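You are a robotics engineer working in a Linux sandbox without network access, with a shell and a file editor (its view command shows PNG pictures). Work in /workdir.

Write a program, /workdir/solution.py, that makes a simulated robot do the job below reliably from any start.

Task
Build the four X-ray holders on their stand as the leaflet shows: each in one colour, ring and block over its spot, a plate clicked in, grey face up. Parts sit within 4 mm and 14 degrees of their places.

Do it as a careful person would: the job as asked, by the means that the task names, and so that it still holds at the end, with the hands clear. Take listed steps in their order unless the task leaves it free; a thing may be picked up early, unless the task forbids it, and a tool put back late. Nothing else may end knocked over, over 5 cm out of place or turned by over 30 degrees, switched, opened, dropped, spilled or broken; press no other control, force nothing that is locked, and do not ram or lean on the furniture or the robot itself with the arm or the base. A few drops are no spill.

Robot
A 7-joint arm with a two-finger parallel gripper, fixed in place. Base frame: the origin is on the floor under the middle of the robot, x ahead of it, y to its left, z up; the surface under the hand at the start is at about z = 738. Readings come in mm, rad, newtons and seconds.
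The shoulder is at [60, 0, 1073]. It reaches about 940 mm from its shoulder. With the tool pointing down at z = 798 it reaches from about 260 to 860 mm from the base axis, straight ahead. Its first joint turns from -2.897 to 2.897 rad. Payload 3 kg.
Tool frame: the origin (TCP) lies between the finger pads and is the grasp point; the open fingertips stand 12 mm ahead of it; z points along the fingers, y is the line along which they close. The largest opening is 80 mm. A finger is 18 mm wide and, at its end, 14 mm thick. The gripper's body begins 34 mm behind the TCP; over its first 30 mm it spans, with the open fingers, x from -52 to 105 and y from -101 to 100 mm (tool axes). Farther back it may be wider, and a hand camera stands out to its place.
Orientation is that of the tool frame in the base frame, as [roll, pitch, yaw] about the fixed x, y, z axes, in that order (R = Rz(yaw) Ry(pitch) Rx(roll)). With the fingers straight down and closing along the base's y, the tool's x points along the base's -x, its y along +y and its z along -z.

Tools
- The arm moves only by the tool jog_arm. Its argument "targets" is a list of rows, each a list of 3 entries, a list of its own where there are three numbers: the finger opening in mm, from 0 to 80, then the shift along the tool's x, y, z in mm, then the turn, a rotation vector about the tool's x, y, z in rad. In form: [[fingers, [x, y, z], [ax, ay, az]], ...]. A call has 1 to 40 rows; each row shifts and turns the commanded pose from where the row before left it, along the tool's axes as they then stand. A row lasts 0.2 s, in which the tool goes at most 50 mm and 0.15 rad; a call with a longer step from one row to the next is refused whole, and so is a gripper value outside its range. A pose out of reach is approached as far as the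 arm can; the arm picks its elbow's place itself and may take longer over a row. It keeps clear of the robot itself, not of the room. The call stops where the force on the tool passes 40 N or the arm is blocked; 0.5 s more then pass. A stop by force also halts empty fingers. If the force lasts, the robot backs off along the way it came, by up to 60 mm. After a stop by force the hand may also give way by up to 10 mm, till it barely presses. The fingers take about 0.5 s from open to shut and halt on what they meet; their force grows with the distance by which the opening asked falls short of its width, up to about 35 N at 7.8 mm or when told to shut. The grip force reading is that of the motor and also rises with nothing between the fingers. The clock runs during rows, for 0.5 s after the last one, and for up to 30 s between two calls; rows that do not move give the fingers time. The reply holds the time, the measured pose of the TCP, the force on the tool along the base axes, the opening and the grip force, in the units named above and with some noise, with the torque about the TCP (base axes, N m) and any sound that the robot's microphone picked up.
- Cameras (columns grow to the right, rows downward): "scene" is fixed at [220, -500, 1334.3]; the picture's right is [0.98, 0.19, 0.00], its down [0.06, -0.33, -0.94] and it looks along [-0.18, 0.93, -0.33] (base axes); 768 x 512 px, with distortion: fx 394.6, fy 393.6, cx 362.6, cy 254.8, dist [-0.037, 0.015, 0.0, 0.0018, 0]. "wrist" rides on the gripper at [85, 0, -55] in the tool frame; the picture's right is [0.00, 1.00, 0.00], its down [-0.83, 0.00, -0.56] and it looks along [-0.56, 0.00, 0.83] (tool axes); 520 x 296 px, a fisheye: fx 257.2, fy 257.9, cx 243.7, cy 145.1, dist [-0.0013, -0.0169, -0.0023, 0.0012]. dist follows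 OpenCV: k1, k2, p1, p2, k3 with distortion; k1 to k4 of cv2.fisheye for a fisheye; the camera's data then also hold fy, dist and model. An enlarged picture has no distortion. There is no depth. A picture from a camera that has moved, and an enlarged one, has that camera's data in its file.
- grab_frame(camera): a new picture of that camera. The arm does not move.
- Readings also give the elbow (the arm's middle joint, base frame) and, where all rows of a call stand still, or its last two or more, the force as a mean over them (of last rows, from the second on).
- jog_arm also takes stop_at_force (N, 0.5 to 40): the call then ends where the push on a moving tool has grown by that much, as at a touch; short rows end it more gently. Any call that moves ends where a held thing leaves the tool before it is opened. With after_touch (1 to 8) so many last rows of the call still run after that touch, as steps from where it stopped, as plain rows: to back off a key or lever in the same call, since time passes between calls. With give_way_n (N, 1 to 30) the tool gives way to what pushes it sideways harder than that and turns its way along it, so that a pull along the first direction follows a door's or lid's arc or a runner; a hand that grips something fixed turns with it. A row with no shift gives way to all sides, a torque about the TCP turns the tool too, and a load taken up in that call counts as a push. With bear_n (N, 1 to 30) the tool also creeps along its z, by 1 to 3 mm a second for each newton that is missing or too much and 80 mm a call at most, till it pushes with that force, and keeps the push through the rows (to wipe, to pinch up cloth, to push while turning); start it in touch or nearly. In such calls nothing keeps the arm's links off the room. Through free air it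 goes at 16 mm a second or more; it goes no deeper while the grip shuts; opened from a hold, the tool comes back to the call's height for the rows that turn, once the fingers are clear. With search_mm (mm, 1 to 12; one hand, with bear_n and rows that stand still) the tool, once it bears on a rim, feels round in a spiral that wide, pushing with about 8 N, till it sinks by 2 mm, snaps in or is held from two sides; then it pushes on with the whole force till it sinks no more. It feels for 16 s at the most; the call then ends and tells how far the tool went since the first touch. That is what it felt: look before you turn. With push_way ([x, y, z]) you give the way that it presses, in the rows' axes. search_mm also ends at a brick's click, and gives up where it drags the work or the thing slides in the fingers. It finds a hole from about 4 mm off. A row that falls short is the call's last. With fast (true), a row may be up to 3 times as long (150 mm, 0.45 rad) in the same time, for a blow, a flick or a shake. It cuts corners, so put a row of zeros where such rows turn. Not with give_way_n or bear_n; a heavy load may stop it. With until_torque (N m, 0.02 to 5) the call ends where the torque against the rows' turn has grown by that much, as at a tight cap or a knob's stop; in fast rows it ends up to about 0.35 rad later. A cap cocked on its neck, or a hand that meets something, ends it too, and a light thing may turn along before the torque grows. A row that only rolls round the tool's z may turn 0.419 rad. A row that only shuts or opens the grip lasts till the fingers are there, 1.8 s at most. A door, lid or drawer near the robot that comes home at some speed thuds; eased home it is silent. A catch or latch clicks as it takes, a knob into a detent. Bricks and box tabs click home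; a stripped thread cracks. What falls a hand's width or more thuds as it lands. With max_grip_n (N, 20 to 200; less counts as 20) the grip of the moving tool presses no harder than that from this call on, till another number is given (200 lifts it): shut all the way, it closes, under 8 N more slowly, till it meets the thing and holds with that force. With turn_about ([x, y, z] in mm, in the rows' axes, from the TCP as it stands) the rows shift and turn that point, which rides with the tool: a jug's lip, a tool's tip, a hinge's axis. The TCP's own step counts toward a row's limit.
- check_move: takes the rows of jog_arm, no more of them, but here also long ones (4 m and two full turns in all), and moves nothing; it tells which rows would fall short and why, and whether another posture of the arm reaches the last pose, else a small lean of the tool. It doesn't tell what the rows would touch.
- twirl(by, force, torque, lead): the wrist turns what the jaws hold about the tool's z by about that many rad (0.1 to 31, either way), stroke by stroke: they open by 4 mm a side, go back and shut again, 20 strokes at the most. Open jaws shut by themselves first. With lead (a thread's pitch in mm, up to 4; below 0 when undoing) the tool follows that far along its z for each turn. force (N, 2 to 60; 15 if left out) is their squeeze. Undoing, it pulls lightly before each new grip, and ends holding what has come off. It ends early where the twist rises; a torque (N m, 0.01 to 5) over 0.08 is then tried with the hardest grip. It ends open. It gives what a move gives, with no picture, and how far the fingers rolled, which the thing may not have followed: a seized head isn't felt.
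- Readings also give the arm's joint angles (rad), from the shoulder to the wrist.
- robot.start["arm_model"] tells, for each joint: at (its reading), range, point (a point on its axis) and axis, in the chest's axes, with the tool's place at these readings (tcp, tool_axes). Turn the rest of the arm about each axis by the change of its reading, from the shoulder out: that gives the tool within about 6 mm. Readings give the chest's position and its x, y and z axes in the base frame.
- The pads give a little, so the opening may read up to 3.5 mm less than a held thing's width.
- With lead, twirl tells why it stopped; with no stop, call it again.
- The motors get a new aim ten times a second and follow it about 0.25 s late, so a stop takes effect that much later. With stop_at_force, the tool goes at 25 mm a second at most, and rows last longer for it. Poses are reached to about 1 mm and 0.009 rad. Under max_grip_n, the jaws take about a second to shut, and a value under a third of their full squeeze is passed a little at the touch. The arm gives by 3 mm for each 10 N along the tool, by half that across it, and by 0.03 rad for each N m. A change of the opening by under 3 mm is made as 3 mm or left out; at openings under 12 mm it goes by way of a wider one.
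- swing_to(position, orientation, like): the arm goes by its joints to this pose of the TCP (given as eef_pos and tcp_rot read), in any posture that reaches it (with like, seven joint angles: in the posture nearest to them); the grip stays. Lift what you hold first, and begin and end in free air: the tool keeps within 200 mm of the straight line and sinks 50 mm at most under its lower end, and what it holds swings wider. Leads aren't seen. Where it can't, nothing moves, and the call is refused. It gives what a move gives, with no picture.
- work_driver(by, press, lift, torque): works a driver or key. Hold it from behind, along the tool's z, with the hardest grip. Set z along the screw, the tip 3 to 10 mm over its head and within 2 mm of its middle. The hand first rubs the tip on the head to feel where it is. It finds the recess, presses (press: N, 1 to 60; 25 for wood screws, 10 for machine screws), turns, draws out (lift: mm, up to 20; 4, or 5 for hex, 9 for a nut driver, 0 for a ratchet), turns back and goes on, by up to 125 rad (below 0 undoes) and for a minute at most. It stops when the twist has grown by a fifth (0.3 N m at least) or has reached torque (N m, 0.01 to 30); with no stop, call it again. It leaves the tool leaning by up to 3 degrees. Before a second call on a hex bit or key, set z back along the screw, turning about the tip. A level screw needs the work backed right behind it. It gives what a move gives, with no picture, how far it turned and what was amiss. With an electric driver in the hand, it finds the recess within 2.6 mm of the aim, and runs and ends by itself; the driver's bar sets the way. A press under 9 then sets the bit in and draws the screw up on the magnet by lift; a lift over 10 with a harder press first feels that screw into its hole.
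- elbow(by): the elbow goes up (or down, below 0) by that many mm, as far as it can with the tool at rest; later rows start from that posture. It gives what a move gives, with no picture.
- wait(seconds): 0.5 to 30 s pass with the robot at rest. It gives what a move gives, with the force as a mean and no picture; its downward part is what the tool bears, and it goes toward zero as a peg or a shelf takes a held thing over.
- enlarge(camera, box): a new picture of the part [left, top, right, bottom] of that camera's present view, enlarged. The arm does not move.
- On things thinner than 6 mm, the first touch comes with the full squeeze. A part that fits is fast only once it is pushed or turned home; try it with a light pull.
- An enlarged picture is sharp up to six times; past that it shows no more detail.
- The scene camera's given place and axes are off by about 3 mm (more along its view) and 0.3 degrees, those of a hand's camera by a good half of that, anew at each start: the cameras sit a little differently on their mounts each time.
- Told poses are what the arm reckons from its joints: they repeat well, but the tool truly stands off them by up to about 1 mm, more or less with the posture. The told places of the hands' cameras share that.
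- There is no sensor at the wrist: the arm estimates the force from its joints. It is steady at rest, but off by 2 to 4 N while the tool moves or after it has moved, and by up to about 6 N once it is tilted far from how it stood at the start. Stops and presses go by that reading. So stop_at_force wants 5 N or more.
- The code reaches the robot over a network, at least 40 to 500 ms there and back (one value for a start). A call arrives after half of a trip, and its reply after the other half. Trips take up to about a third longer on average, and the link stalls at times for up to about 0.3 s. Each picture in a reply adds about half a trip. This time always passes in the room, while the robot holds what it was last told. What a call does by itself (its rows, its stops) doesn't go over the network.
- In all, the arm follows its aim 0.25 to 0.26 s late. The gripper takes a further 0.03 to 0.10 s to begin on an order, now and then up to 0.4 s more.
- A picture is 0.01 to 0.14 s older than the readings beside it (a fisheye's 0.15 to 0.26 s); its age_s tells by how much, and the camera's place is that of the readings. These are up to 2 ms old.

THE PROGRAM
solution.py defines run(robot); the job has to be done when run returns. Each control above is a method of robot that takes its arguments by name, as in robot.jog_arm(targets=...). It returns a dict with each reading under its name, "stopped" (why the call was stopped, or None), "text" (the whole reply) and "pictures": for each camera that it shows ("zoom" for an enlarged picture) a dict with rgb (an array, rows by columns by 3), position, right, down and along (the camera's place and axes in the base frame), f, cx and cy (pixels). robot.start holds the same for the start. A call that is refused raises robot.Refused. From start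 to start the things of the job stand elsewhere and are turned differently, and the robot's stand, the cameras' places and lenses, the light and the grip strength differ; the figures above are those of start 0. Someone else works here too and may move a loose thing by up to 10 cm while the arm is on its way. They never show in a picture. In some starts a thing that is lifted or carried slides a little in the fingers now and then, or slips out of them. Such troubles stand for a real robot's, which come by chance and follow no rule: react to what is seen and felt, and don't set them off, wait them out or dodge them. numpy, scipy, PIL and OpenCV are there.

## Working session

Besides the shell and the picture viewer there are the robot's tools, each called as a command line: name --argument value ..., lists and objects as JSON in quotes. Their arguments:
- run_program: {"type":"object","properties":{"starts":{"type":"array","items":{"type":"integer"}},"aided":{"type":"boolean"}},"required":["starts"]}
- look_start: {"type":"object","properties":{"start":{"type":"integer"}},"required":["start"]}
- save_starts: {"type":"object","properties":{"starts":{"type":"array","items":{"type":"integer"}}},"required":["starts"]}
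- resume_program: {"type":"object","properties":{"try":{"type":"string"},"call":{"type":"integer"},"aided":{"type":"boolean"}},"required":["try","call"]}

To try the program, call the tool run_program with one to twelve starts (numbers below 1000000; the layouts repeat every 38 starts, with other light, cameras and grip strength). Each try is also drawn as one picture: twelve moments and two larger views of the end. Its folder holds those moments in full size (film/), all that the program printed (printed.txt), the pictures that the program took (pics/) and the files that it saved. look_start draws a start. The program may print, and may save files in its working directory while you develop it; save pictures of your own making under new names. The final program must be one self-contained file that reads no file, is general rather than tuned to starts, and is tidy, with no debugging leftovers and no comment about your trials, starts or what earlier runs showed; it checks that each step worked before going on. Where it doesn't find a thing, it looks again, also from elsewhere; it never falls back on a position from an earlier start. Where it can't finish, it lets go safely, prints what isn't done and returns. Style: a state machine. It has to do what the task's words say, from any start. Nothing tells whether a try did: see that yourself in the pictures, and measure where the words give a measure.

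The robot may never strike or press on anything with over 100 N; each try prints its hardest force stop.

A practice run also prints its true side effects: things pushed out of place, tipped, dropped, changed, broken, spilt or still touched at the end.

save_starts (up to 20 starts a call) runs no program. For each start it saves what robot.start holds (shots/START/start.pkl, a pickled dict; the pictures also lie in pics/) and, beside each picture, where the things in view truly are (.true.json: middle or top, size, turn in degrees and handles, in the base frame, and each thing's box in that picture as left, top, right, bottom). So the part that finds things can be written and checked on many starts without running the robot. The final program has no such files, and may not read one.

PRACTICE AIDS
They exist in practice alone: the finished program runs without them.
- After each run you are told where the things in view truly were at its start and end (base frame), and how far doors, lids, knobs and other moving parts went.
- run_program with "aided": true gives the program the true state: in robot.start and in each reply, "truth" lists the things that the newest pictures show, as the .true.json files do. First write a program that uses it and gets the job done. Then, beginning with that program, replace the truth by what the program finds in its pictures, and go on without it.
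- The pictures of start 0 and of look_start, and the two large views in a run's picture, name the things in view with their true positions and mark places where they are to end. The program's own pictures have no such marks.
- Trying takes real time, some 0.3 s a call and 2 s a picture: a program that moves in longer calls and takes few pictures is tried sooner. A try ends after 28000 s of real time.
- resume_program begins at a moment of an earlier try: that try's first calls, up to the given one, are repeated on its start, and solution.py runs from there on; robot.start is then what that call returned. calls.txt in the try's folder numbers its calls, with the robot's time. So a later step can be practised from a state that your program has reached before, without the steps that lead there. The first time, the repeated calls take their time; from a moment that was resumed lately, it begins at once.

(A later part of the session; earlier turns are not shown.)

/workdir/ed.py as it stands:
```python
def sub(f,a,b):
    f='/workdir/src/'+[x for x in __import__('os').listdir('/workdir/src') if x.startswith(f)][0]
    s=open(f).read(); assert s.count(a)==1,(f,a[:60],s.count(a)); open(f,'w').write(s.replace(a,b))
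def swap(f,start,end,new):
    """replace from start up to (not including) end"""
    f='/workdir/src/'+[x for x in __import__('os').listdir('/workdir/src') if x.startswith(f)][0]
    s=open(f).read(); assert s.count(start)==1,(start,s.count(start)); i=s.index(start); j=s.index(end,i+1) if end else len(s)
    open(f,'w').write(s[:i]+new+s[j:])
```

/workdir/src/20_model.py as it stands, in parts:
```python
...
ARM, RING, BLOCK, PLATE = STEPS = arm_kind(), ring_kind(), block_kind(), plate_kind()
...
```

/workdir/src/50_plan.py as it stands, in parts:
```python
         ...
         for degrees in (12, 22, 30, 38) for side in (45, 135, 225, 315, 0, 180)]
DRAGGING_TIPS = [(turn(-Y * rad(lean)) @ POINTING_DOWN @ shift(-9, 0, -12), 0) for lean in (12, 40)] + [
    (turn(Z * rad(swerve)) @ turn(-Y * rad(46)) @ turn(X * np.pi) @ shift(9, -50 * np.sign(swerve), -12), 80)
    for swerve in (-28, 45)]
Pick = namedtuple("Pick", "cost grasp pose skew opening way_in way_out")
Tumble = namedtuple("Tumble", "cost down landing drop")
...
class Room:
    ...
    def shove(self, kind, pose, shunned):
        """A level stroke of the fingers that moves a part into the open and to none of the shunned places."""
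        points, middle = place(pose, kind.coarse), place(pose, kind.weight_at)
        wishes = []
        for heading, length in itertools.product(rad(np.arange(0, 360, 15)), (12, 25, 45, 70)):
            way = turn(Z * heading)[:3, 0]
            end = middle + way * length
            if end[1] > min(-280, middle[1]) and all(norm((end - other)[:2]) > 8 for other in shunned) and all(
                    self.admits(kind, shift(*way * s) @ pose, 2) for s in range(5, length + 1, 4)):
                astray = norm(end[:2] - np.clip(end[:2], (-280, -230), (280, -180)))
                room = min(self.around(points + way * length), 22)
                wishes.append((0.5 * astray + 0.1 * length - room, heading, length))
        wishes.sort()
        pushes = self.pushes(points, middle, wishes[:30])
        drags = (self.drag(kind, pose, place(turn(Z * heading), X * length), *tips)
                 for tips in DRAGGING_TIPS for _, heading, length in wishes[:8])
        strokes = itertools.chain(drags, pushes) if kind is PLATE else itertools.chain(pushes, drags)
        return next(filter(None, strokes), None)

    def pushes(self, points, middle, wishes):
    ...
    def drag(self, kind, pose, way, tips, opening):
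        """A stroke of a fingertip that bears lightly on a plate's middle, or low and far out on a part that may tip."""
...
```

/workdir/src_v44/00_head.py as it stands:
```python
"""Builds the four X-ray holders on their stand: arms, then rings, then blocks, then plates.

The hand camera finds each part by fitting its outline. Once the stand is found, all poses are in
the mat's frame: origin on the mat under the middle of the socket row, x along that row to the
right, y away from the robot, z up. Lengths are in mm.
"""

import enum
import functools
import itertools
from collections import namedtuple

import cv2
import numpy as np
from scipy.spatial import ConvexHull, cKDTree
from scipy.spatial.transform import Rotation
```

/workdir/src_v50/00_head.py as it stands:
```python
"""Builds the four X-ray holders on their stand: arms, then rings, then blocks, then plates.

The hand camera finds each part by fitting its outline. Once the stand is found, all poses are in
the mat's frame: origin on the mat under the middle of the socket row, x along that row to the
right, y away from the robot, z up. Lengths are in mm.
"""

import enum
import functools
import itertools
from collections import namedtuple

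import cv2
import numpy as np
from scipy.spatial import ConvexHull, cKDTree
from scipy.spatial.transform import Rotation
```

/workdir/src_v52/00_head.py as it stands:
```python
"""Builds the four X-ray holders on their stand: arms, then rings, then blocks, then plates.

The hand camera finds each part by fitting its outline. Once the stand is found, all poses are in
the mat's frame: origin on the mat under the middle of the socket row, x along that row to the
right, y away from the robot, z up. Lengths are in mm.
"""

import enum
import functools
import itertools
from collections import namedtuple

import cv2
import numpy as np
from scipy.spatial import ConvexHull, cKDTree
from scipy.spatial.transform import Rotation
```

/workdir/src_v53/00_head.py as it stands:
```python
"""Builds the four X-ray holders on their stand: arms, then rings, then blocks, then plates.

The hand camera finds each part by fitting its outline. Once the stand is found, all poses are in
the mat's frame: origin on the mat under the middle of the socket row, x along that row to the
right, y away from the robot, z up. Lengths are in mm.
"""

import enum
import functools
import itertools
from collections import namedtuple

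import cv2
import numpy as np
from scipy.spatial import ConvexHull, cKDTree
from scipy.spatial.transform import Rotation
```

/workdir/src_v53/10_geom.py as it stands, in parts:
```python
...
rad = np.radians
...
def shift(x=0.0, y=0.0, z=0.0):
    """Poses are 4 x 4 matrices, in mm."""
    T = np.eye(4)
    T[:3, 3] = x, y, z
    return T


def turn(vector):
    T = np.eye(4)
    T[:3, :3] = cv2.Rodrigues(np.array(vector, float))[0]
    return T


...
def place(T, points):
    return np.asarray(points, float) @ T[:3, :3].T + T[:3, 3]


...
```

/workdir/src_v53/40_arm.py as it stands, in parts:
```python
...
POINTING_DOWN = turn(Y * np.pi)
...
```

View /workdir/runs/054_start152/film.png

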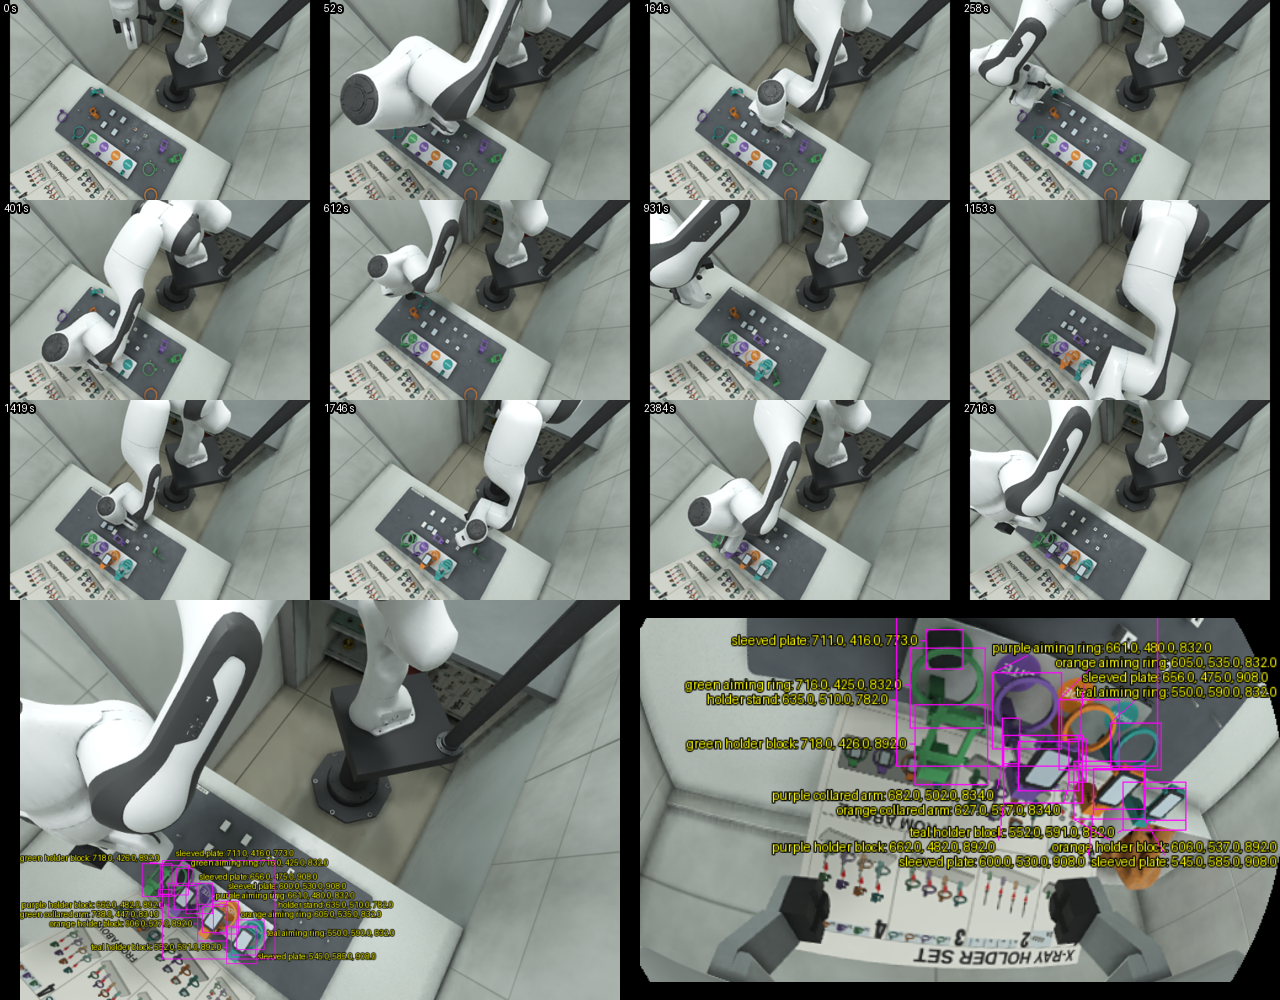

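```bash
cd /workdir && grep -n "green holder's plate" runs/054_start152/detail.txt | cut -c1-200 | head -40; cat src/90_dev.py
```

```text
98:INSPECT the green holder's plate calls 1082-1119 t1891 cpu 4.3
309:LOCATE the green holder's plate calls 1438-1445 t2484 cpu 0.3
312:PLAN the green holder's plate calls 1445-1445 t2484 cpu 2.4
313:SHOVE the green holder's plate calls 1445-1445 t2484 cpu 13.1
314:!! SHOVE, the green holder's plate: there is no room to grip it or to push it free
315:RECOVER the green holder's plate calls 1445-1447 t2502 cpu 0.0
316:LOCATE the green holder's plate calls 1447-1453 t2513 cpu 0.3
319:PLAN the green holder's plate calls 1453-1453 t2513 cpu 2.3
320:SHOVE the green holder's plate calls 1453-1453 t2513 cpu 12.5
321:!! SHOVE, the green holder's plate: there is no room to grip it or to push it free
322:RECOVER the green holder's plate calls 1453-1455 t2530 cpu 0.0
323:LOCATE the green holder's plate calls 1455-1461 t2540 cpu 0.3
326:PLAN the green holder's plate calls 1461-1461 t2540 cpu 2.4
327:SHOVE the green holder's plate calls 1461-1461 t2540 cpu 12.7
328:!! SHOVE, the green holder's plate: there is no room to grip it or to push it free
329:RECOVER the green holder's plate calls 1461-1463 t2558 cpu 0.0
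330:LOCATE the green holder's plate calls 1463-1470 t2570 cpu 0.5
333:PLAN the green holder's plate calls 1470-1470 t2570 cpu 2.4
334:SHOVE the green holder's plate calls 1470-1470 t2570 cpu 12.4
335:!! SHOVE, the green holder's plate: there is no room to grip it or to push it free
336:RECOVER the green holder's plate calls 1470-1472 t2587 cpu 0.0
337:LOCATE the green holder's plate calls 1472-1479 t2597 cpu 0.3
340:PLAN the green holder's plate calls 1479-1479 t2597 cpu 2.4
341:SHOVE the green holder's plate calls 1479-1479 t2597 cpu 13.0
342:!! SHOVE, the green holder's plate: there is no room to grip it or to push it free
343:RECOVER the green holder's plate calls 1479-1481 t2616 cpu 0.0
344:LOCATE the green holder's plate calls 1481-1487 t2626 cpu 0.3
347:PLAN the green holder's plate calls 1487-1487 t2626 cpu 2.3
348:SHOVE the green holder's plate calls 1487-1487 t2626 cpu 12.5
349:!! SHOVE, the green holder's plate: there is no room to grip it or to push it free
350:RECOVER the green holder's plate calls 1487-1489 t2644 cpu 0.0
351:LOCATE the green holder's plate calls 1489-1495 t2653 cpu 0.3
354:PLAN the green holder's plate calls 1495-1495 t2653 cpu 2.4
355:SHOVE the green holder's plate calls 1495-1495 t2653 cpu 12.8
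356:!! SHOVE, the green holder's plate: there is no room to grip it or to push it free
357:RECOVER the green holder's plate calls 1495-1497 t2672 cpu 0.0
375:!! Not done: the green holder's plate


# ================= development logging =================
import pickle, time, traceback
np.set_printoptions(suppress=True, linewidth=200, precision=2)
LOG = []
import builtins, io
DETAIL = io.StringIO()
def dprint(*a): builtins.print(*a, file=DETAIL)
def PRINT(*a): dprint('!!', *a); builtins.print(*a)
print = PRINT
OPT = dict(verbose=1, stop=None, resume=None)
def fmt(T): return '%s r%s' % (T[:3, 3].round(2), np.degrees(rotvec(T)).round(1))
class Spy:
    def __init__(s, robot): s.r = robot; s.start = robot.start; s.Refused = robot.Refused; s.n = OPT.get('call', 0); s.last = robot.start; s.truth = robot.start.get('truth')
    def __getattr__(s, name):
        def f(**kw):
            s.n += 1
            r = getattr(s.r, name)(**kw)
            if r.get('truth'): s.truth = r['truth']
            if name in ('grab_frame', 'enlarge'): s.data = list(r['pictures'].values())[0]
            else: s.last = r
            return r
        return f
_photo = Hand.photo
def photo(self, points=None):
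    p = _photo(self, points); d = dict(self.robot.data); d['rgb'] = cv2.imencode('.png', np.ascontiguousarray(d['rgb']))[1]
    p.entry = dict(data=d, frame=self.frame, mount=self.mount, white=self.white, width=self.width, n=self.robot.n, fits=[], snap=snap(JOB), state=JOB.now, part=str(JOB.part))
    LOG.append(p.entry); p.index = len(LOG) - 1
    return p
Hand.photo = photo
_call = Hand.call
RNG = np.random.default_rng(0)
def call(self, control, **kw):
    p = OPT.get('chaos', {}).get(JOB.part.kind.name, 0) if JOB.held is not None and self.width > 0.6 and JOB.part.tries < 5 and JOB.now in ('GRASP', 'CARRY', 'ALIGN') else 0
    if control != 'wait' and RNG.random() < p * (1 if control == 'swing_to' else 0.04 if JOB.now == 'ALIGN' else 0.3):
        if control == 'swing_to':
            q = self.joints + (np.array(kw['like']) - self.joints) * RNG.uniform(.1, 1); T = forward(q[None])[0][0]
            _call(self, control, position=T[:3, 3].tolist(), like=q.tolist(), orientation=Rotation.from_matrix(T[:3, :3]).as_euler('xyz').tolist())
        else: _call(self, control, **dict(kw, targets=kw['targets'][:RNG.integers(1, len(kw['targets']) + 1)]))
        z = [0, 0, 0]; _call(self, 'jog_arm', targets=[[min(80, self.width + 14), z, z]] * 3 + [[0, z, z]] * 2)
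        self.aim, self.steady = self.pose, False
        PRINT('  CHAOS #%d drops %s at %s, w %.1f' % (self.robot.n, JOB.part, self.pose[:3, 3].round(), self.width)); return False
    ok = _call(self, control, **kw); r = self.robot.last
    if JOB.parts and self.mount is not MOUNT and place(inv(self.frame), forward(self.joints[None])[1][0, 4])[2] < 290:
        room = JOB.room(JOB.part); q = self.reaches(self.pose)[0]; c = room.for_arm(np.vstack([self.joints, q]))
        if c.min() < 30: dprint('    #%d ARMGAP real %.0f planned %.0f' % (self.robot.n, *c), (self.joints - q[0]).round(2))
    extra = [l for l in r['text'].split('\n') if l.split(':')[0] not in BASEKEYS and not l.startswith('stopped')]
    if OPT['verbose'] > 1 or not ok or extra or (OPT['verbose'] and JOB.now in ('INSERT', 'PRESS')):
        dprint('    #%d %s t%.1f at %s F%s w%.1f %s %s' % (self.robot.n, control, r['clock'], self.pose[:3, 3].round(1), (np.array(r['force']) @ self.frame[:3, :3]).round(1), r['width'], r['stopped'] or '', extra or ''))
    return ok
Hand.call = call
BASEKEYS = ['stops so far', 'clock', 'eef_pos', 'tcp_rot', 'force', 'moment', 'width', 'finger_force', 'joint angles', 'elbow', 'chest position', 'chest axes', 'mean force', "joints allow a turn about the tool's z of"]
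_fit = fit
def fit(pictures, looks, *a, **k):
    f = _fit(pictures, looks, *a, **k)
    name = next((k.name for k in STEPS + (STATION,) if looks[0][0] in [s for s, _ in k.looks + k.fallen.looks]), 'stand')
    for p in pictures:
        if hasattr(p, 'entry'): p.entry['fits'].append((name, looks[0][1], f.pose, f.share, f.length))
    FITS.append((name, looks[0][1], [getattr(p, 'index', -1) for p in pictures], f))
    return f
FITS = []
def snap(j):
    return dict(parts=[(p.kind.name, p.colour, None if p.pose is None else p.pose.tolist(), bool(p.done), p.tries) for p in j.parts],
                frame=j.hand.frame.tolist(), mount=j.hand.mount.tolist(), aim=j.hand.aim.tolist(), opening=j.hand.opening,
                part=j.parts.index(j.part) if j.part in j.parts else None, held=None if j.held is None else j.held.tolist(),
                width=j.pick.grasp.width if j.pick else 0)
def restore(j, s):
    j.hand.work_in(np.array(s['frame'])); j.hand.mount = np.array(s['mount']); j.hand.aim = np.array(s['aim']); j.hand.opening = s['opening']
    j.parts = [p for k, c, T, d, t in s['parts'] if k == 'socket' for p in holder(c, np.array(T))]
    for p, (k, c, T, d, t) in zip(j.parts, s['parts']): p.pose, p.done, p.tries = None if T is None else np.array(T), d, t
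    j.part = None if s['part'] is None else j.parts[s['part']]
    j.held = None if s['held'] is None else np.array(s['held'])
    for p in j.parts: p.latched |= p.done
    if j.part and j.part.base.done: j.grasps = j.room(*j.holder_of(j.part)).mounting(j.part, [g for g in j.part.kind.grasps if g.final])
    j.pick = Pick(0, Grasp(np.eye(4) if j.held is None else inv(j.held), s['width'], 0, True), None, SQUARE, 0, 0, 0)
SNAPS = []
class Stop(Exception): pass
def wrap(name):
    inner = getattr(Job, name.lower())
    def outer(self):
        self.now = name; t = time.process_time(); n = self.hand.robot.n; FITS.clear(); SNAPS.append((n, name, snap(self)))
        if OPT['stop'] and OPT['stop'](self, name): raise Stop
        try: return inner(self)
        finally:
            if name != 'CHOOSE':
                dprint('%s %s calls %d-%d t%.0f cpu %.1f' % (name, self.part or '', n, self.hand.robot.n, self.hand.robot.last.get('clock', 0), time.process_time() - t))
            groups = {}
            for k, c, idx, f in FITS: groups.setdefault((k, c, tuple(idx)), []).append(f)
            for (k, c, idx), fs in groups.items():
                f = max(fs, key=merit); dprint('    fit %s %s pics %s x%d share %.2f n%d %s' % (c, k, list(idx), len(fs), f.share, f.length, fmt(f.pose)))
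            if name == 'PLAN' and self.pick:
                g = self.pick.grasp; dprint('    pick cost %.1f opening %.0f tilt %.0f pad %s dir %s tumble %s skew %s' % (self.pick.cost, self.pick.opening, tilt(self.pick.pose @ g.tool), place(g.tool, 3 * Z).round(1), g.tool[:3, 2].round(2), not g.final, np.degrees(rotvec(self.pick.skew)).round()))
            if name == 'ALIGN' and self.held is not None: dprint('    held vs grasp', fmt(self.pick.grasp.tool @ self.held), 'seat', fmt(self.part.seat()), 'now', fmt(self.hand.pose @ self.held))
            if name in ('VERIFY', 'LOCATE', 'SEARCH', 'SURVEY', 'ALIGN') and self.hand.robot.truth and self.part:
                for t in self.hand.robot.truth:
                    c = place(inv(self.hand.frame), t['centre']); p = self.part; T = self.hand.pose @ self.held if self.held is not None else p.pose
                    if t['name'].endswith(p.kind.name) and (t['name'].startswith(p.colour) or p.kind is PLATE and (T is None or norm(c - T[:3, 3]) < 30)):
                        dprint('    TRUTH', c.round(1), 'tilt', t['tilt'], 'mine', None if T is None else place(T, p.kind.solid.middle).round(1))
    setattr(Job, name.lower(), outer)
for _s in State:
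    if hasattr(Job, _s.name.lower()): wrap(_s.name)
def run(robot):
    global JOB, RNG
    RNG = np.random.default_rng(OPT.get('seed', 0) + int(abs(robot.start['eef_pos'][0]) * 10))
    LOG.clear(); SNAPS.clear()
    JOB = Job(Spy(robot)); JOB.now = ''
    try:
        if OPT['resume']:
            name, s = OPT['resume']; restore(JOB, s); JOB.hand.photo()
            if OPT.get('script'): OPT['script'](JOB)
            else:
                JOB.find_stand = lambda: State[name]; JOB.run()
        else: JOB.run()
    except Stop: PRINT('STOPPED by dev')
    except Exception: PRINT(traceback.format_exc())
    finally:
        dprint('frame', twist(JOB.hand.frame).round(4).tolist(), 'mount', twist(inv(MOUNT) @ JOB.hand.mount).round(4).tolist())
        open('detail.txt', 'w').write(DETAIL.getvalue()); DETAIL.seek(0); DETAIL.truncate()
        pickle.dump(dict(log=LOG, snaps=SNAPS), open('log.pkl', 'wb'))
```

```bash
cd /workdir && grep -n "CHAOS\|!!" runs/050_start152/detail.txt | cut -c1-200 | head -40; grep -n "^[A-Z]" runs/054_start152/detail.txt | cut -c1-120 | sed -n 20,75p
```

```text
66:!!   CHAOS #133 drops the green holder's arm at [-115. -210.  124.], w 3.2
69:!! GRASP, the green holder's arm: a move was cut short ()
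304:!!   CHAOS #519 drops the purple holder's block at [-102.  -22.  199.], w 0.0
306:!! CARRY, the purple holder's block: a swing was cut short ()
325:!!   CHAOS #552 drops the green holder's block at [-147.  -53.  212.], w 0.0
327:!! CARRY, the green holder's block: a swing was cut short ()
422:!!   CHAOS #722 drops the green holder's block at [-200. -204.   44.], w 20.8
425:!! GRASP, the green holder's block: a move was cut short ()
490:!!   CHAOS #822 drops the teal holder's plate at [  40. -213.   34.], w 0.0
493:!! GRASP, the teal holder's plate: a move was cut short ()
515:!!   CHAOS #849 drops the teal holder's plate at [-47. -87. 187.], w 0.0
517:!! CARRY, the teal holder's plate: a swing was cut short ()
610:!! SHOVE, the teal holder's plate: there is no room to grip it or to push it free
617:!! SHOVE, the teal holder's plate: there is no room to grip it or to push it free
624:!! SHOVE, the teal holder's plate: there is no room to grip it or to push it free
631:!! SHOVE, the teal holder's plate: there is no room to grip it or to push it free
638:!! SHOVE, the teal holder's plate: there is no room to grip it or to push it free
657:!! Not done: the teal holder's plate
68:INSERT the teal holder's plate calls 1041-1052 t1778 cpu 0.0
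69:VERIFY the teal holder's plate calls 1052-1064 t1797 cpu 1.1
91:PRESS the teal holder's plate calls 1064-1076 t1818 cpu 0.1
92:VERIFY the teal holder's plate calls 1076-1082 t1826 cpu 0.5
98:INSPECT the green holder's plate calls 1082-1119 t1891 cpu 4.3
119:LOCATE the purple holder's block calls 1119-1119 t1891 cpu 0.0
121:SURVEY the purple holder's block calls 1119-1152 t1959 cpu 23.7
141:SEARCH the purple holder's block calls 1152-1182 t2019 cpu 16.1
164:LOCATE the green holder's block calls 1182-1189 t2030 cpu 0.4
167:PLAN the green holder's block calls 1189-1189 t2030 cpu 3.0
169:GRASP the green holder's block calls 1189-1196 t2047 cpu 0.2
171:LAY_DOWN the green holder's block calls 1196-1205 t2064 cpu 0.4
173:LOCATE the green holder's block calls 1205-1211 t2076 cpu 0.3
176:PLAN the green holder's block calls 1211-1211 t2076 cpu 0.3
178:GRASP the green holder's block calls 1211-1218 t2088 cpu 0.2
180:LAY_DOWN the green holder's block calls 1218-1227 t2105 cpu 0.4
182:LOCATE the green holder's block calls 1227-1233 t2116 cpu 0.3
185:PLAN the green holder's block calls 1233-1233 t2116 cpu 0.4
187:GRASP the green holder's block calls 1233-1240 t2129 cpu 0.2
189:CARRY the green holder's block calls 1240-1245 t2140 cpu 1.7
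190:ALIGN the green holder's block calls 1245-1252 t2147 cpu 0.3
200:INSERT the green holder's block calls 1252-1255 t2152 cpu 0.0
201:VERIFY the green holder's block calls 1255-1262 t2162 cpu 0.5
206:LOCATE the purple holder's block calls 1262-1268 t2173 cpu 0.3
209:PLAN the purple holder's block calls 1268-1268 t2173 cpu 1.5
211:GRASP the purple holder's block calls 1268-1276 t2188 cpu 0.2
213:LAY_DOWN the purple holder's block calls 1276-1285 t2204 cpu 0.7
215:LOCATE the purple holder's block calls 1285-1291 t2214 cpu 1.3
219:PLAN the purple holder's block calls 1291-1291 t2214 cpu 0.4
221:GRASP the purple holder's block calls 1291-1298 t2229 cpu 0.2
223:LAY_DOWN the purple holder's block calls 1298-1307 t2248 cpu 3.3
225:LOCATE the purple holder's block calls 1307-1313 t2260 cpu 1.4
229:PLAN the purple holder's block calls 1313-1313 t2260 cpu 0.3
231:GRASP the purple holder's block calls 1313-1320 t2274 cpu 0.2
233:LAY_DOWN the purple holder's block calls 1320-1329 t2291 cpu 0.4
235:LOCATE the purple holder's block calls 1329-1335 t2300 cpu 0.3
238:PLAN the purple holder's block calls 1335-1335 t2300 cpu 0.5
240:GRASP the purple holder's block calls 1335-1342 t2314 cpu 0.2
242:CARRY the purple holder's block calls 1342-1346 t2324 cpu 1.4
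243:ALIGN the purple holder's block calls 1346-1353 t2331 cpu 0.2
253:INSERT the purple holder's block calls 1353-1356 t2336 cpu 0.0
254:VERIFY the purple holder's block calls 1356-1363 t2346 cpu 0.5
259:LOCATE the purple holder's plate calls 1363-1369 t2354 cpu 0.2
262:PLAN the purple holder's plate calls 1369-1369 t2354 cpu 4.5
264:SHOVE the purple holder's plate calls 1369-1376 t2378 cpu 1.2
265:LOCATE the purple holder's plate calls 1376-1383 t2388 cpu 1.1
270:PLAN the purple holder's plate calls 1383-1383 t2388 cpu 1.2
273:GRASP the purple holder's plate calls 1383-1391 t2404 cpu 0.1
275:LAY_DOWN the purple holder's plate calls 1391-1399 t2416 cpu 0.3
277:LOCATE the purple holder's plate calls 1399-1405 t2426 cpu 0.2
280:PLAN the purple holder's plate calls 1405-1405 t2426 cpu 0.4
282:GRASP the purple holder's plate calls 1405-1412 t2440 cpu 0.1
284:CARRY the purple holder's plate calls 1412-1415 t2446 cpu 0.2
285:ALIGN the purple holder's plate calls 1415-1422 t2453 cpu 0.2
302:INSERT the purple holder's plate calls 1422-1432 t2465 cpu 0.0
303:VERIFY the purple holder's plate calls 1432-1438 t2474 cpu 0.6
```

```bash
cd /workdir && cp -r src src_v54 && cat > tmp/e.py <<'EOF'
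from ed import *
sub('50', '''        wishes.sort()
        pushes = self.pushes(points, middle, wishes[:30])
        drags = (self.drag(kind, pose, place(turn(Z * heading), X * length), *tips)
                 for tips in DRAGGING_TIPS for _, heading, length in wishes[:8])
        strokes = itertools.chain(drags, pushes) if kind is PLATE else itertools.chain(pushes, drags)
        return next(filter(None, strokes), None)
''', '''        wishes.sort()
        pushes = self.pushes(points, middle, wishes[:30])
        shut, spread = ((self.drag(kind, pose, place(turn(Z * heading), X * length), *tip)
                         for tip in tips for _, heading, length in wishes[:8]) for tips in (SHUT_TIPS, SPREAD_TIPS))
        strokes = (shut, pushes, spread) if kind is PLATE else (pushes, shut, spread)
        return next(filter(None, itertools.chain(*strokes)), None)
''')
sub('50', '''DRAGGING_TIPS = [(turn(-Y * rad(lean)) @ POINTING_DOWN @ shift(-9, 0, -12), 0) for lean in (12, 40)] + [
    (turn(Z * rad(swerve)) @ turn(-Y * rad(46)) @ turn(X * np.pi) @ shift(9, -50 * np.sign(swerve), -12), 80)
    for swerve in (-28, 45)]
''', '''SHUT_TIPS = [(turn(-Y * rad(lean)) @ POINTING_DOWN @ shift(-9, 0, -12), 0) for lean in (12, 40)]
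SPREAD_TIPS = [(turn(Z * rad(swerve)) @ turn(-Y * rad(46)) @ turn(X * np.pi) @ shift(9, -50 * np.sign(swerve), -12), 80)
               for swerve in (-28, 45)]
''')
EOF
./py tmp/e.py; grep -n "DRAGGING" src/*.py *.py tmp/*.py | head; python3 build.py; awk 'length>120' src/[0-6]*.py; python3 -c "import solution"; cat build.py
```

```text
solution.py:1156:DRAGGING_TIPS = [(turn(-Y * rad(lean)) @ POINTING_DOWN @ shift(-9, 0, -12), 0) for lean in (12, 40)] + [
solution.py:1396:                 for tips in DRAGGING_TIPS for _, heading, length in wishes[:8])
tmp/e.py:5:                 for tips in DRAGGING_TIPS for _, heading, length in wishes[:8])
tmp/e.py:15:sub('50', '''DRAGGING_TIPS = [(turn(-Y * rad(lean)) @ POINTING_DOWN @ shift(-9, 0, -12), 0) for lean in (12, 40)] + [
2010 lines
"""build.py [final] [stop=EXPR] [resume=RUN:CALL] [v=N] [script=FILE]"""
import sys,glob,pickle
a=dict((x.split('=',1)+[''])[:2] for x in sys.argv[1:])
s=''.join(open(f).read().rstrip('\n')+('\n\n' if f.endswith('00_head.py') else '\n\n\n') for f in sorted(glob.glob('/workdir/src/[0-7][0-9]_*.py'))).rstrip()+'\n'
if 'final' not in a:
    s+=open('/workdir/src/90_dev.py').read()
    if 'stop' in a: s+="OPT['stop']=lambda j,name: %s\n"%a['stop']
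    if 'chaos' in a: s+="OPT['chaos']=dict(%s); OPT['seed']=%s\n"%(a['chaos'],a.get('seed',0))
    if 'v' in a: s+="OPT['verbose']=%s\n"%a['v']
    if 'resume' in a:
        run,n=a['resume'].split(':'); S=pickle.load(open(glob.glob(f'/workdir/runs/{run}*/log.pkl')[0],'rb'))['snaps']
        n,name,snap=[x for x in S if x[0]==int(n)][0]; print('resume',n,name)
        s+="OPT['resume']=%r; OPT['call']=%d\n"%((name,snap),n)
    if 'script' in a: s+=open(a['script']).read()+"\nOPT['script']=globals().get('script')\n"
open('/workdir/solution.py','w').write(s); compile(s,'s','exec'); print(s.count('\n'),'lines')
```

```bash
cd /workdir && cat src/00_head.py src/10_geom.py src/20_model.py
```

```text
"""Builds the four X-ray holders on their stand: arms, then rings, then blocks, then plates.

The hand camera finds each part by fitting its outline. Once the stand is found, all poses are in
the mat's frame: origin on the mat under the middle of the socket row, x along that row to the
right, y away from the robot, z up. Lengths are in mm.
"""

import enum
import functools
import itertools
from collections import namedtuple

import cv2
import numpy as np
from scipy.spatial import ConvexHull, cKDTree
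from scipy.spatial.transform import Rotation

# ---------------------------------------------------------------- geometry

X, Y, Z = np.eye(3)
rad = np.radians
norm = np.linalg.norm


def unit(v):
    return v / (norm(v, axis=-1, keepdims=True) + 1e-12)


def shift(x=0.0, y=0.0, z=0.0):
    """Poses are 4 x 4 matrices, in mm."""
    T = np.eye(4)
    T[:3, 3] = x, y, z
    return T


def turn(vector):
    T = np.eye(4)
    T[:3, :3] = cv2.Rodrigues(np.array(vector, float))[0]
    return T


def inv(T):
    return np.linalg.inv(T)


def place(T, points):
    return np.asarray(points, float) @ T[:3, :3].T + T[:3, 3]


def rotvec(T):
    return Rotation.from_matrix(T[:3, :3]).as_rotvec()


def nudge(step):
    """The pose of a shift (first three numbers) and a turn (last three)."""
    return shift(*step[:3]) @ turn(step[3:6])


def twist(T):
    return np.r_[T[:3, 3], rotvec(T)]


def about(point, T):
    """The motion T, taken about a point."""
    return shift(*point) @ T @ shift(*-np.asarray(point, float))


def apart(A, B, point=(0, 0, 0)):
    """How far two poses differ: mm at a point of the body, and degrees."""
    return norm(place(A, point) - place(B, point)), np.degrees(norm(rotvec(inv(A) @ B)))


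def angle(a, b):
    """Degrees between unit vectors."""
    return np.degrees(np.arccos(np.clip(np.sum(a * b, -1), -1, 1)))


def between(A, B, s):
    return A @ nudge(twist(inv(A) @ B) * s)


def tip_onto(a, b):
    """The shortest turn that takes direction a to direction b."""
    axis = np.cross(a, b)
    if norm(axis) < 1e-9:
        axis = np.cross(a, X if abs(a[0]) < 0.9 else Y) * 1e-10
    return turn(axis / norm(axis) * np.arctan2(norm(axis), np.dot(a, b)))


def box(x0, x1, y0, y1, z0, z1):
    return np.array([(x, y, z) for x in (x0, x1) for y in (y0, y1) for z in (z0, z1)], float)


def lathe(profile, sides=24, at=(0, 0)):
    """The corners of a body turned about z; the profile lists (radius, z)."""
    a = (np.arange(sides) + 0.5) * 2 * np.pi / sides
    return np.vstack([np.c_[at[0] + r * np.cos(a), at[1] + r * np.sin(a), z + 0 * a] for r, z in profile])


def slab(half_x, half_y, corner, z0, z1):
    """The corners of a flat box with rounded corners."""
    points = lathe([(corner, z0), (corner, z1)], 20)
    return points + np.sign(points) * [half_x - corner, half_y - corner, 0]


def hoop(inner, outer, height, centre_y, sides=36):
    points = lathe([(inner, 0), (outer, 0), (inner, height), (outer, height)], sides, (0, centre_y))
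    points = points.reshape(4, sides, 3)
    return [np.vstack([points[:, k - 1], points[:, k]]) for k in range(sides)]


def skin(pieces, step):
    """Points on the faces of convex pieces, about a step apart."""
    points = list(pieces)
    for piece in pieces:
        for a, b, c in piece[ConvexHull(piece).simplices]:
            s, t = np.meshgrid(*(np.linspace(0, 1, int(1.5 * norm(e - a) / step) + 2) for e in (b, c)))
            inside = s + t <= 1
            points.append(a + np.outer(s[inside], b - a) + np.outer(t[inside], c - a))
    points = np.vstack(points)
    return points[np.unique((points / step).round(), axis=0, return_index=True)[1]]


def sphere(count):
    """Directions spread evenly all round."""
    z = (np.arange(count) + 0.5) / count * 2 - 1
    a = np.arange(count) * np.pi * (3 - 5 ** 0.5)
    return np.c_[np.sqrt(1 - z * z) * np.cos(a), np.sqrt(1 - z * z) * np.sin(a), z]


class Shape:
    """A rigid body made of convex pieces, with points sampled along its edges."""

    def __init__(self, pieces, step=1.5, per_edge=1):
        self.pieces = pieces
        self.corners = np.vstack(pieces)
        self.middle = (self.corners.min(0) + self.corners.max(0)) / 2
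        self.radius = norm(self.corners - self.middle, axis=1).max()
        planes, ends, shares, faces, first = [], [], [], [], 0
        for piece in pieces:
            hull = ConvexHull(piece)
            planes.append(np.unique(hull.equations.round(5), axis=0))
            for i, neighbours in enumerate(hull.neighbors):
                for k, j in enumerate(neighbours):
                    normals = hull.equations[[i, j], :3]
                    if j < i or normals[0] @ normals[1] > 0.9999:
                        continue
                    a, b = np.delete(hull.simplices[i], k)
                    count = max(per_edge, round(norm(piece[a] - piece[b]) / step))
                    ends += [(first + a, first + b)] * count
                    shares += list((np.arange(count) + 0.5) / count)
                    faces += [normals] * count
            first += len(piece)
        self.planes = np.vstack(planes)
        self.starts = np.cumsum([0] + [len(p) for p in planes[:-1]])
        self.ends, self.shares, self.faces = np.array(ends), np.array(shares)[:, None], np.array(faces)
        a, b = self.corners[self.ends.T]
        self.points, self.tangents = a + (b - a) * self.shares, unit(b - a)

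    def hit(self, eye, points):
        """Where the rays from the eye first meet the body: 1 is at the points, inf is nowhere."""
        slope = (points - eye) @ self.planes[:, :3].T + 1e-12
        at = -(self.planes[:, :3] @ eye + self.planes[:, 3]) / slope
        enter = np.maximum.reduceat(np.where(slope < 0, at, 0), self.starts, axis=1)
        leave = np.minimum.reduceat(np.where(slope > 0, at, np.inf), self.starts, axis=1)
        return np.where(enter < leave, enter, np.inf).min(1)

    def distance(self, points):
        """A lower bound of the points' distances from the body; below 0 inside it."""
        over = points @ self.planes[:, :3].T + self.planes[:, 3]
        return np.maximum.reduceat(over, self.starts, axis=1).min(1)

    def outline(self, eye, margin=0.6):
        """The points of the outline as seen from the eye, and their outward directions."""
        sight = unit(self.points - eye)
        facing = np.einsum("nkj,nj->nk", self.faces, sight)
        on = facing[:, 0] * facing[:, 1] < 0
        points, out = self.points[on], unit(np.cross(self.tangents[on], sight[on]))
        out *= np.sign(np.einsum("nkj,nj->n", self.faces[on], out))[:, None]
        free = np.isinf(self.hit(eye, points + 0.03 * out))
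        points, out = points[free], out[free]
        free = np.isinf(self.hit(eye, points + margin * out))
        return points[free], out[free]


def hidden(bodies, eye, points):
    """Which points the bodies, each a shape and its pose, hide from the eye."""
    behind, sight = np.zeros(len(points), bool), unit(points - eye)
    for shape, pose in bodies:
        near = norm(np.cross(sight, place(pose, shape.middle) - eye), axis=1) < shape.radius
        if near.any():
            behind[near] |= shape.hit(place(inv(pose), eye), place(inv(pose), points[near])) < 1
    return behind


# ---------------------------------------------------------------- the hand, the mat and the parts

def prism(profile, half_width):
    """The corners of a body drawn along y; the profile lists (x, z)."""
    return np.array([(x, y, z) for x, z in profile for y in (-half_width, half_width)], float)


PAD_MIDDLE = 5.0
PAD_SPOTS = [(0, 6.5, 0), (0, 3, 2), (0, 9, 6), (0, 10.5, 14), (-7, 10, 18), (7, 10, 18), (-8, 11, 24), (8, 11, 24)]
FINGER = Shape([box(-9, 9, 0, 14.5, -6, 12),
                np.vstack([box(-9.5, 9.5, 8, 15, -7, -6), box(-11, 11, 12, 26, -34, -22)])], step=5)
PALM = Shape([prism([(-19, -34), (19, -34), (-22, -42), (22, -42), (-32, -115), (32, -115)], 103),
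              box(-52, -28, -17, 17, -82, -46),
              prism([(78, -65), (97, -51), (111, -72), (92, -85)], 14),
              prism([(28, -90), (32, -101), (83, -66), (88, -77)], 6),
              box(-45, 45, -90, 45, -165, -108),
              lathe([(55, -270), (55, -160)], 8)], step=20)
FOREARM_BALLS = np.array([(0, 0), (45, 0), (82, 0), (65, -55), (0, -55), (55, -110), (0, -110), (40, -165), (0, -220)])
FOREARM_RADIUS = 58.0

BENCH_Z, REST_Z, STAND_Z, SOCKET_Z, ARM_TOP_Z = -10.0, 8.8, 14.0, 49.7, 139.0
COLLAR = 47.4 * Z
SOCKETS_X = (-117.0, -39.0, 39.0, 117.0)
SPOT_Y, SPOT_RADIUS = -41.0, 25.0
SOCKET = box(-7.9, 7.9, -7.9, 7.9, STAND_Z, SOCKET_Z)
SPOT = lathe([(SPOT_RADIUS, STAND_Z - 0.05), (SPOT_RADIUS, STAND_Z)], 48, (0, SPOT_Y))
STATIONS = [Shape([SOCKET + x * X, SPOT + x * X], step=2.5) for x in SOCKETS_X]
ARM_CUPS = [np.array([x, y, 0.0]) for y in (-208, -133) for x in (-115, -50)]
PLATE_RESTS = [np.array([x, y, 0.0]) for y in (-213, -133) for x in (40, 115)]
PEGS = [np.array([x, -118, 0.0]) for x in (-285, -205, 205, 285)]
FIXTURES = Shape([box(-8, 8, -8, 8, 0, 22.5) + at for at in ARM_CUPS]
                 + [box(-10, 10, -15, 15, 0, REST_Z) + at for at in PLATE_RESTS]
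                 + [box(-2, 2, -2, 2, 0, 28) + at for at in PEGS], step=20)
HOLES = cKDTree([cup[:2] for cup in ARM_CUPS] + [(x, 0) for x in SOCKETS_X])
LEAFLET_ZONE = np.vstack([box(-205, 250, 62, 64, -10, -9), box(-205, 250, 208, 240, 262, 263)])
TUB_ZONE = box(-590, -238, 56, 200, -10, 95)
FIXED_POINTS = np.vstack([skin(FIXTURES.pieces, 3), skin([LEAFLET_ZONE, TUB_ZONE], 12)])
WALL_X = 570.0


def ground(points, margin=0.0):
    """The height of the bench, mat or stand under the points."""
    x, y = np.abs(points[..., 0]) - margin, points[..., 1]
    on_mat = (x < 337.5) & (np.abs(y + 113.5) - margin < 158.5)
    on_stand = (x < 155) & (np.abs(y + 28.5) - margin < 46)
    return np.where(on_stand, STAND_Z, np.where(on_mat, 0.0, BENCH_Z))


Grip = namedtuple("Grip", "point closing width cost leans", defaults=[None])
Grasp = namedtuple("Grasp", "tool width cost final")
Fallen = namedtuple("Fallen", "tilt looks twins")


class Kind:
    """One kind of part.

    pieces, weight_at, folds: its convex pieces, its centre of gravity and its symmetry about z.
    looks: the shapes seen in pictures, each with its colour (None for the holder's own).
    fallen: beyond how many degrees of tilt it has other looks, those looks, and the poses that then look alike.
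    stores: the fixed places that are made to hold it.
    seat, play: its place over the socket's foot, and how loosely it sits there.
    slack: how far a guess of its pose may be off, along and about its axes.
    lead, release, funnel: how high over the seat it enters and is let go, and how far off it may enter.
    grips: where the pads can hold it. Those to mount it by list the least, best and most degrees
        by which the hand may lean toward the robot.
    push: the tool's pose and opening for pressing it home with the fingertips.
    bottoms, back: it is easiest to take with these directions down (the best first) and away from the robot.
    """

    def __init__(self, name, pieces, looks, seat, play, fallen=Fallen(180, [], []), stores=(),
                 slack=(6, 6, 6, 0.3, 0.3, 0.3), weight_at=(0, 0, 0), folds=1, lead=0, release=0, funnel=1.5,
                 grips=(), push=None, bottoms=(-Z,), back=Y):
        self.name, self.looks, self.fallen, self.stores = name, looks, fallen, [shift(*at) for at in stores]
        self.seat, self.play, self.slack, self.weight_at = shift(*seat), play, slack, weight_at
        self.lead, self.release, self.funnel = lead, release, funnel
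        self.grips, self.push, self.bottoms, self.back = grips, push, bottoms, back
        self.solid = Shape(pieces, step=6)
        self.fine, self.coarse = skin(pieces, 1.4), skin(pieces, 3)
        self.symmetries = [turn(Z * 2 * np.pi * k / folds) for k in range(folds)]
        self.downs, self.landings, self.margins, self.rests = find_rests(self.solid.corners - weight_at)

    def has_fallen(self, pose):
        return angle(pose[:3, 2], Z) > self.fallen.tilt

    def grasps(self):
        """The tool poses, in the part's axes, at which the pads hold it and nothing else touches it."""
        grasps = []
        for grip, side, (x, z, cost) in itertools.product(self.grips, (1, -1), PAD_SPOTS):
            axes, top = shift(*grip.point), Y if grip.closing[2] else Z
            axes[:3, :3] = np.c_[side * np.cross(grip.closing, top), -side * grip.closing, -top]
            for lean in range(-180, 180, 6 if grip.leans else 12):
                tool = axes @ turn(-Y * rad(lean)) @ shift(-x, 0, -z)
                points = place(inv(tool), self.coarse)
                room = min(finger_room(points, grip.width + gap) for gap in (2, 14))
                if room > 0.7 and PALM.distance(points).min() > 4:
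                    final = bool(grip.leans) and side == 1 and grip.leans[0] <= lean <= grip.leans[2]
                    off = 0.3 * abs(lean - grip.leans[1]) if final else 0
                    grasps.append(Grasp(tool, grip.width, grip.cost + cost + off, final))
        return grasps


def find_rests(corners):
    """How a body settles: directions that may point down, where each ends, by how many degrees, and the usual ends."""
    hull = ConvexHull(corners)
    corners, planes = corners[hull.vertices], np.unique(hull.equations.round(5), axis=0)
    feet = -planes[:, :3] * planes[:, 3:]
    faces = unit(feet[(feet @ planes[:, :3].T + planes[:, 3]).max(1) < 1e-3])
    rolled = downs = np.vstack([sphere(1500), faces])
    for _ in range(500):
        foot = corners[(rolled @ corners.T).argmax(1)]
        rolled = unit(rolled - 0.001 * foot)
    ends = (rolled @ faces.T).argmax(1)
    margins = np.degrees(np.arccos(np.where(faces[ends] @ faces[ends].T < 0.7, downs @ downs.T, -1).max(1)))
    usual, counts = np.unique(ends[:1500], return_counts=True)
    return downs, faces[ends], margins, list(faces[usual[counts > 50]])


def finger_room(points, opening):
    """The distance of points (in tool axes) from the fingers."""
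    return FINGER.distance(np.c_[points[:, 0], np.abs(points[:, 1]) - opening / 2, points[:, 2]]).min(initial=99)


def socket_kind():
    return Kind("socket", [SOCKET, SPOT], [(Shape([SOCKET, SPOT]), None)], seat=(0, 0, 0),
                play=(1.5, 1.5, 0.2, 0.001, 0.001, 0.005), weight_at=(0, 0, 20))


def fingertips_at(point, lean=0):
    """The tool's pose with its fingertips on a point, or their near edge if it leans toward the robot."""
    return shift(*point) @ turn(Z * np.pi / 2) @ turn(Y * rad(180 - lean)) @ shift(-9 if lean else 0, 0, -12)


def arm_kind():
    collar = lathe([(4.3, 40.9), (5.7, 41.5), (6.35, 43), (6.35, 51.8), (5.7, 53.3), (4.3, 53.9)])
    shaft = np.vstack([box(-1.9, 1.9, -1.9, 1.9, 0, 123), box(-1, 1, -1, 1, 124, 125)])
    looks = [(Shape([collar], step=0.7, per_edge=2), None), (Shape([shaft], step=2.5, per_edge=6), "metal")]
    grips = [Grip((0, 0, z), X, 4, (109 - z) / 4, (-20, 18, 96)) for z in (109, 94, 80, 68)]
    grips.append(Grip((0, 0, 47.5), X, 13, 5))
    return Kind("arm", [collar, shaft], looks, seat=(0, 0, STAND_Z), play=(0.5, 0.5, 0.3, 0.012, 0.012, 0.002),
                fallen=Fallen(45, [looks[0], (looks[1][0], "lit metal")], [about(COLLAR, turn(Y * np.pi))]),
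                stores=ARM_CUPS + [(x, 0, STAND_Z) for x in SOCKETS_X],
                slack=(3, 3, 3, 0.12, 0.12, 0.002), weight_at=(0, 0, 60), folds=4, lead=SOCKET_Z - STAND_Z,
                funnel=3, grips=grips, push=(fingertips_at((4, 0, 125)), 0), bottoms=[Y], back=-Z)


def ring_kind():
    pieces = hoop(26.15, 31.05, 6, -36) + [box(-5.9, 5.9, -6, 6, 0, 18)]
    grips = [Grip((0, 1.5, 13.5), X, 12, 0, (-12, 15, 36)), Grip((0, 3.5, 9), X, 12, 4), Grip((0, 0, 13.5), Y, 12, 2)]
    for a in rad(np.arange(-240, 61, 30)):
        way = np.array([np.cos(a), np.sin(a), 0])
        grips.append(Grip(27.8 * way + [0, -36, 3], way, 6.5, 1))
    looks = [(Shape(pieces, step=2), None)]
    return Kind("ring", pieces, looks, seat=(0, 0, 67), play=(1, 1, 1, 0.05, 0.05, 0.1),
                fallen=Fallen(90, looks, [about((0, -36, 3), turn(Y * np.pi))]),
                weight_at=(0, -25, 4.7), lead=ARM_TOP_Z - 67, release=27, grips=grips,
                push=(fingertips_at((0, 1, 18), 42), 6))


def block_kind():
    low, top = 30.35, 33.0
    pieces = [box(-10.95, 10.95, -5.9, 5.9, 0, top), box(-10.95, 10.95, -12.5, -5, low, top),
              box(-15, 15, -22.9, -11.5, low, top), box(-15, 15, -60.5, -49.1, low, top)]
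    for s in (-1, 1):
        pieces.append(box(10 * s, 15 * s, -50, -22, low, top))
        pieces.append(np.array([(x, -36 + s * y, top + z) for x in (-9.05, 9.05)
                                for y, z in ((24.5, 0), (24.5, 4.8), (23.2, 4.8), (21.9, 2.8), (21.9, 0))]))
        for y in (-51.5, -20.5):
            pieces.append(box(14 * s, 19.45 * s, y - 2.4, y + 2.4, low, top))
            pieces.append(box(17.1 * s, 19.45 * s, y - 2.4, y + 2.4, top, top + 3))
    grips = [Grip((0, 1, 21), X, 22, 0, (-30, 6, 24)), Grip((0, 0, 7), X, 22, 2), Grip((0, 1, 26), X, 22, 8),
             Grip((0, -36, 31.7), X, 30, 6)]
    for s in (-1, 1):
        grips += [Grip((5 * s, 0, 7), Y, 12, 2), Grip((5 * s, 0, 16), Y, 12, 2),
                  Grip((5 * s, 0, top / 2), Z, top, 2), Grip((12.5 * s, -36, 31.7), Z, top - low, 8)]
    return Kind("block", pieces, [(Shape(pieces), None)], seat=(0, 0, 116.8), play=(1, 1, 0.3, 0.03, 0.03, 0.05),
                weight_at=(0, -10.5, 21), lead=ARM_TOP_Z - 116.8, grips=grips, push=(fingertips_at((0, 0, top)), 0),
                bottoms=[unit(np.array([0, -0.49, -0.87])), Y])


def plate_kind():
    sleeve = slab(16.5, 21.5, 5, -1.5, 1.5)
    looks = [(Shape([slab(12.1, 17.1, 3.2, 1.5, 1.55)], step=0.7), "light")]
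    grips = [Grip((0, 0, 0), X, 33, 0, (-6, 0, 18)), Grip((0, -12, 0), X, 33, 2), Grip((0, 12, 0), X, 33, 2),
             Grip((0, 0, 0), Y, 43, 3)]
    return Kind("plate", [sleeve], looks, seat=(0, -36, 151.4), play=(2, 2, 2, 0.1, 0.1, 0.1),
                fallen=Fallen(90, [(Shape([sleeve], step=0.7), "dark")], []),
                stores=[rest + 10.4 * Z for rest in PLATE_RESTS], slack=(6, 6, 6, 0.1, 0.1, 0.3), folds=2, lead=5,
                funnel=0.7, grips=grips, push=(fingertips_at((0, 0, 1.5)), 0))


STATION = socket_kind()
ARM, RING, BLOCK, PLATE = STEPS = arm_kind(), ring_kind(), block_kind(), plate_kind()


class Part:
    """A part of the set, the part that it is mounted on, and what is known of it now."""

    def __init__(self, kind, colour, base=None, pose=None):
        self.kind, self.colour, self.base, self.pose = kind, colour, base, pose
        self.done = base is None
        self.latched = kind is not PLATE
        self.tries = self.misses = self.presses = 0
        self.shunned = []

    def __str__(self):
        return f"the {self.colour} holder's {self.kind.name}"

    def looks(self, pose):
        looks = self.kind.fallen.looks if self.kind.has_fallen(pose) else self.kind.looks
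        return [(shape, own or self.colour) for shape, own in looks]

    def seat(self):
        return self.base.pose @ inv(self.base.kind.seat) @ self.kind.seat

    def middle(self):
        return place(self.pose, self.kind.solid.middle)

    def haunts(self):
        """Where it may stand unseen: in store on the mat, or, once it has been handled, in or over its seat."""
        if self.tries:
            return [self.seat(), shift(z=self.kind.lead) @ self.seat()]
        return [store for store in self.kind.stores if ground(store[:3, 3]) == 0]

    def is_stored(self, pose):
        """Whether a pose is in or just over a place that is made to hold it."""
        offsets = [(pose - store)[:3, 3] for store in self.kind.stores + ([self.seat()] if self.base.done else [])]
        return pose[2, 2] > 0.99 and any(norm(off[:2]) < 4 and -4 < off[2] < self.kind.lead for off in offsets)

    def is_in_line(self):
        """Whether it stands in or straight over its seat, turned the right way."""
        off = inv(self.seat()) @ self.pose
        degrees = min(apart(self.seat(), self.pose @ symmetry)[1] for symmetry in self.kind.symmetries)
        return norm(off[:2, 3]) < 2.2 and off[2, 3] < self.kind.lead and degrees < 9

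    def is_home(self):
        return self.is_in_line() and abs(self.pose[2, 3] - self.seat()[2, 3]) < (1.4 if self.kind is PLATE else 2.2)


def holder(colour, pose):
    """The socket at that pose and the four parts that are built up on it."""
    socket = Part(STATION, colour, pose=pose)
    arm = Part(ARM, colour, socket)
    block = Part(BLOCK, colour, arm)
    return [socket, arm, Part(RING, colour, arm), block, Part(PLATE, colour, block)]
```

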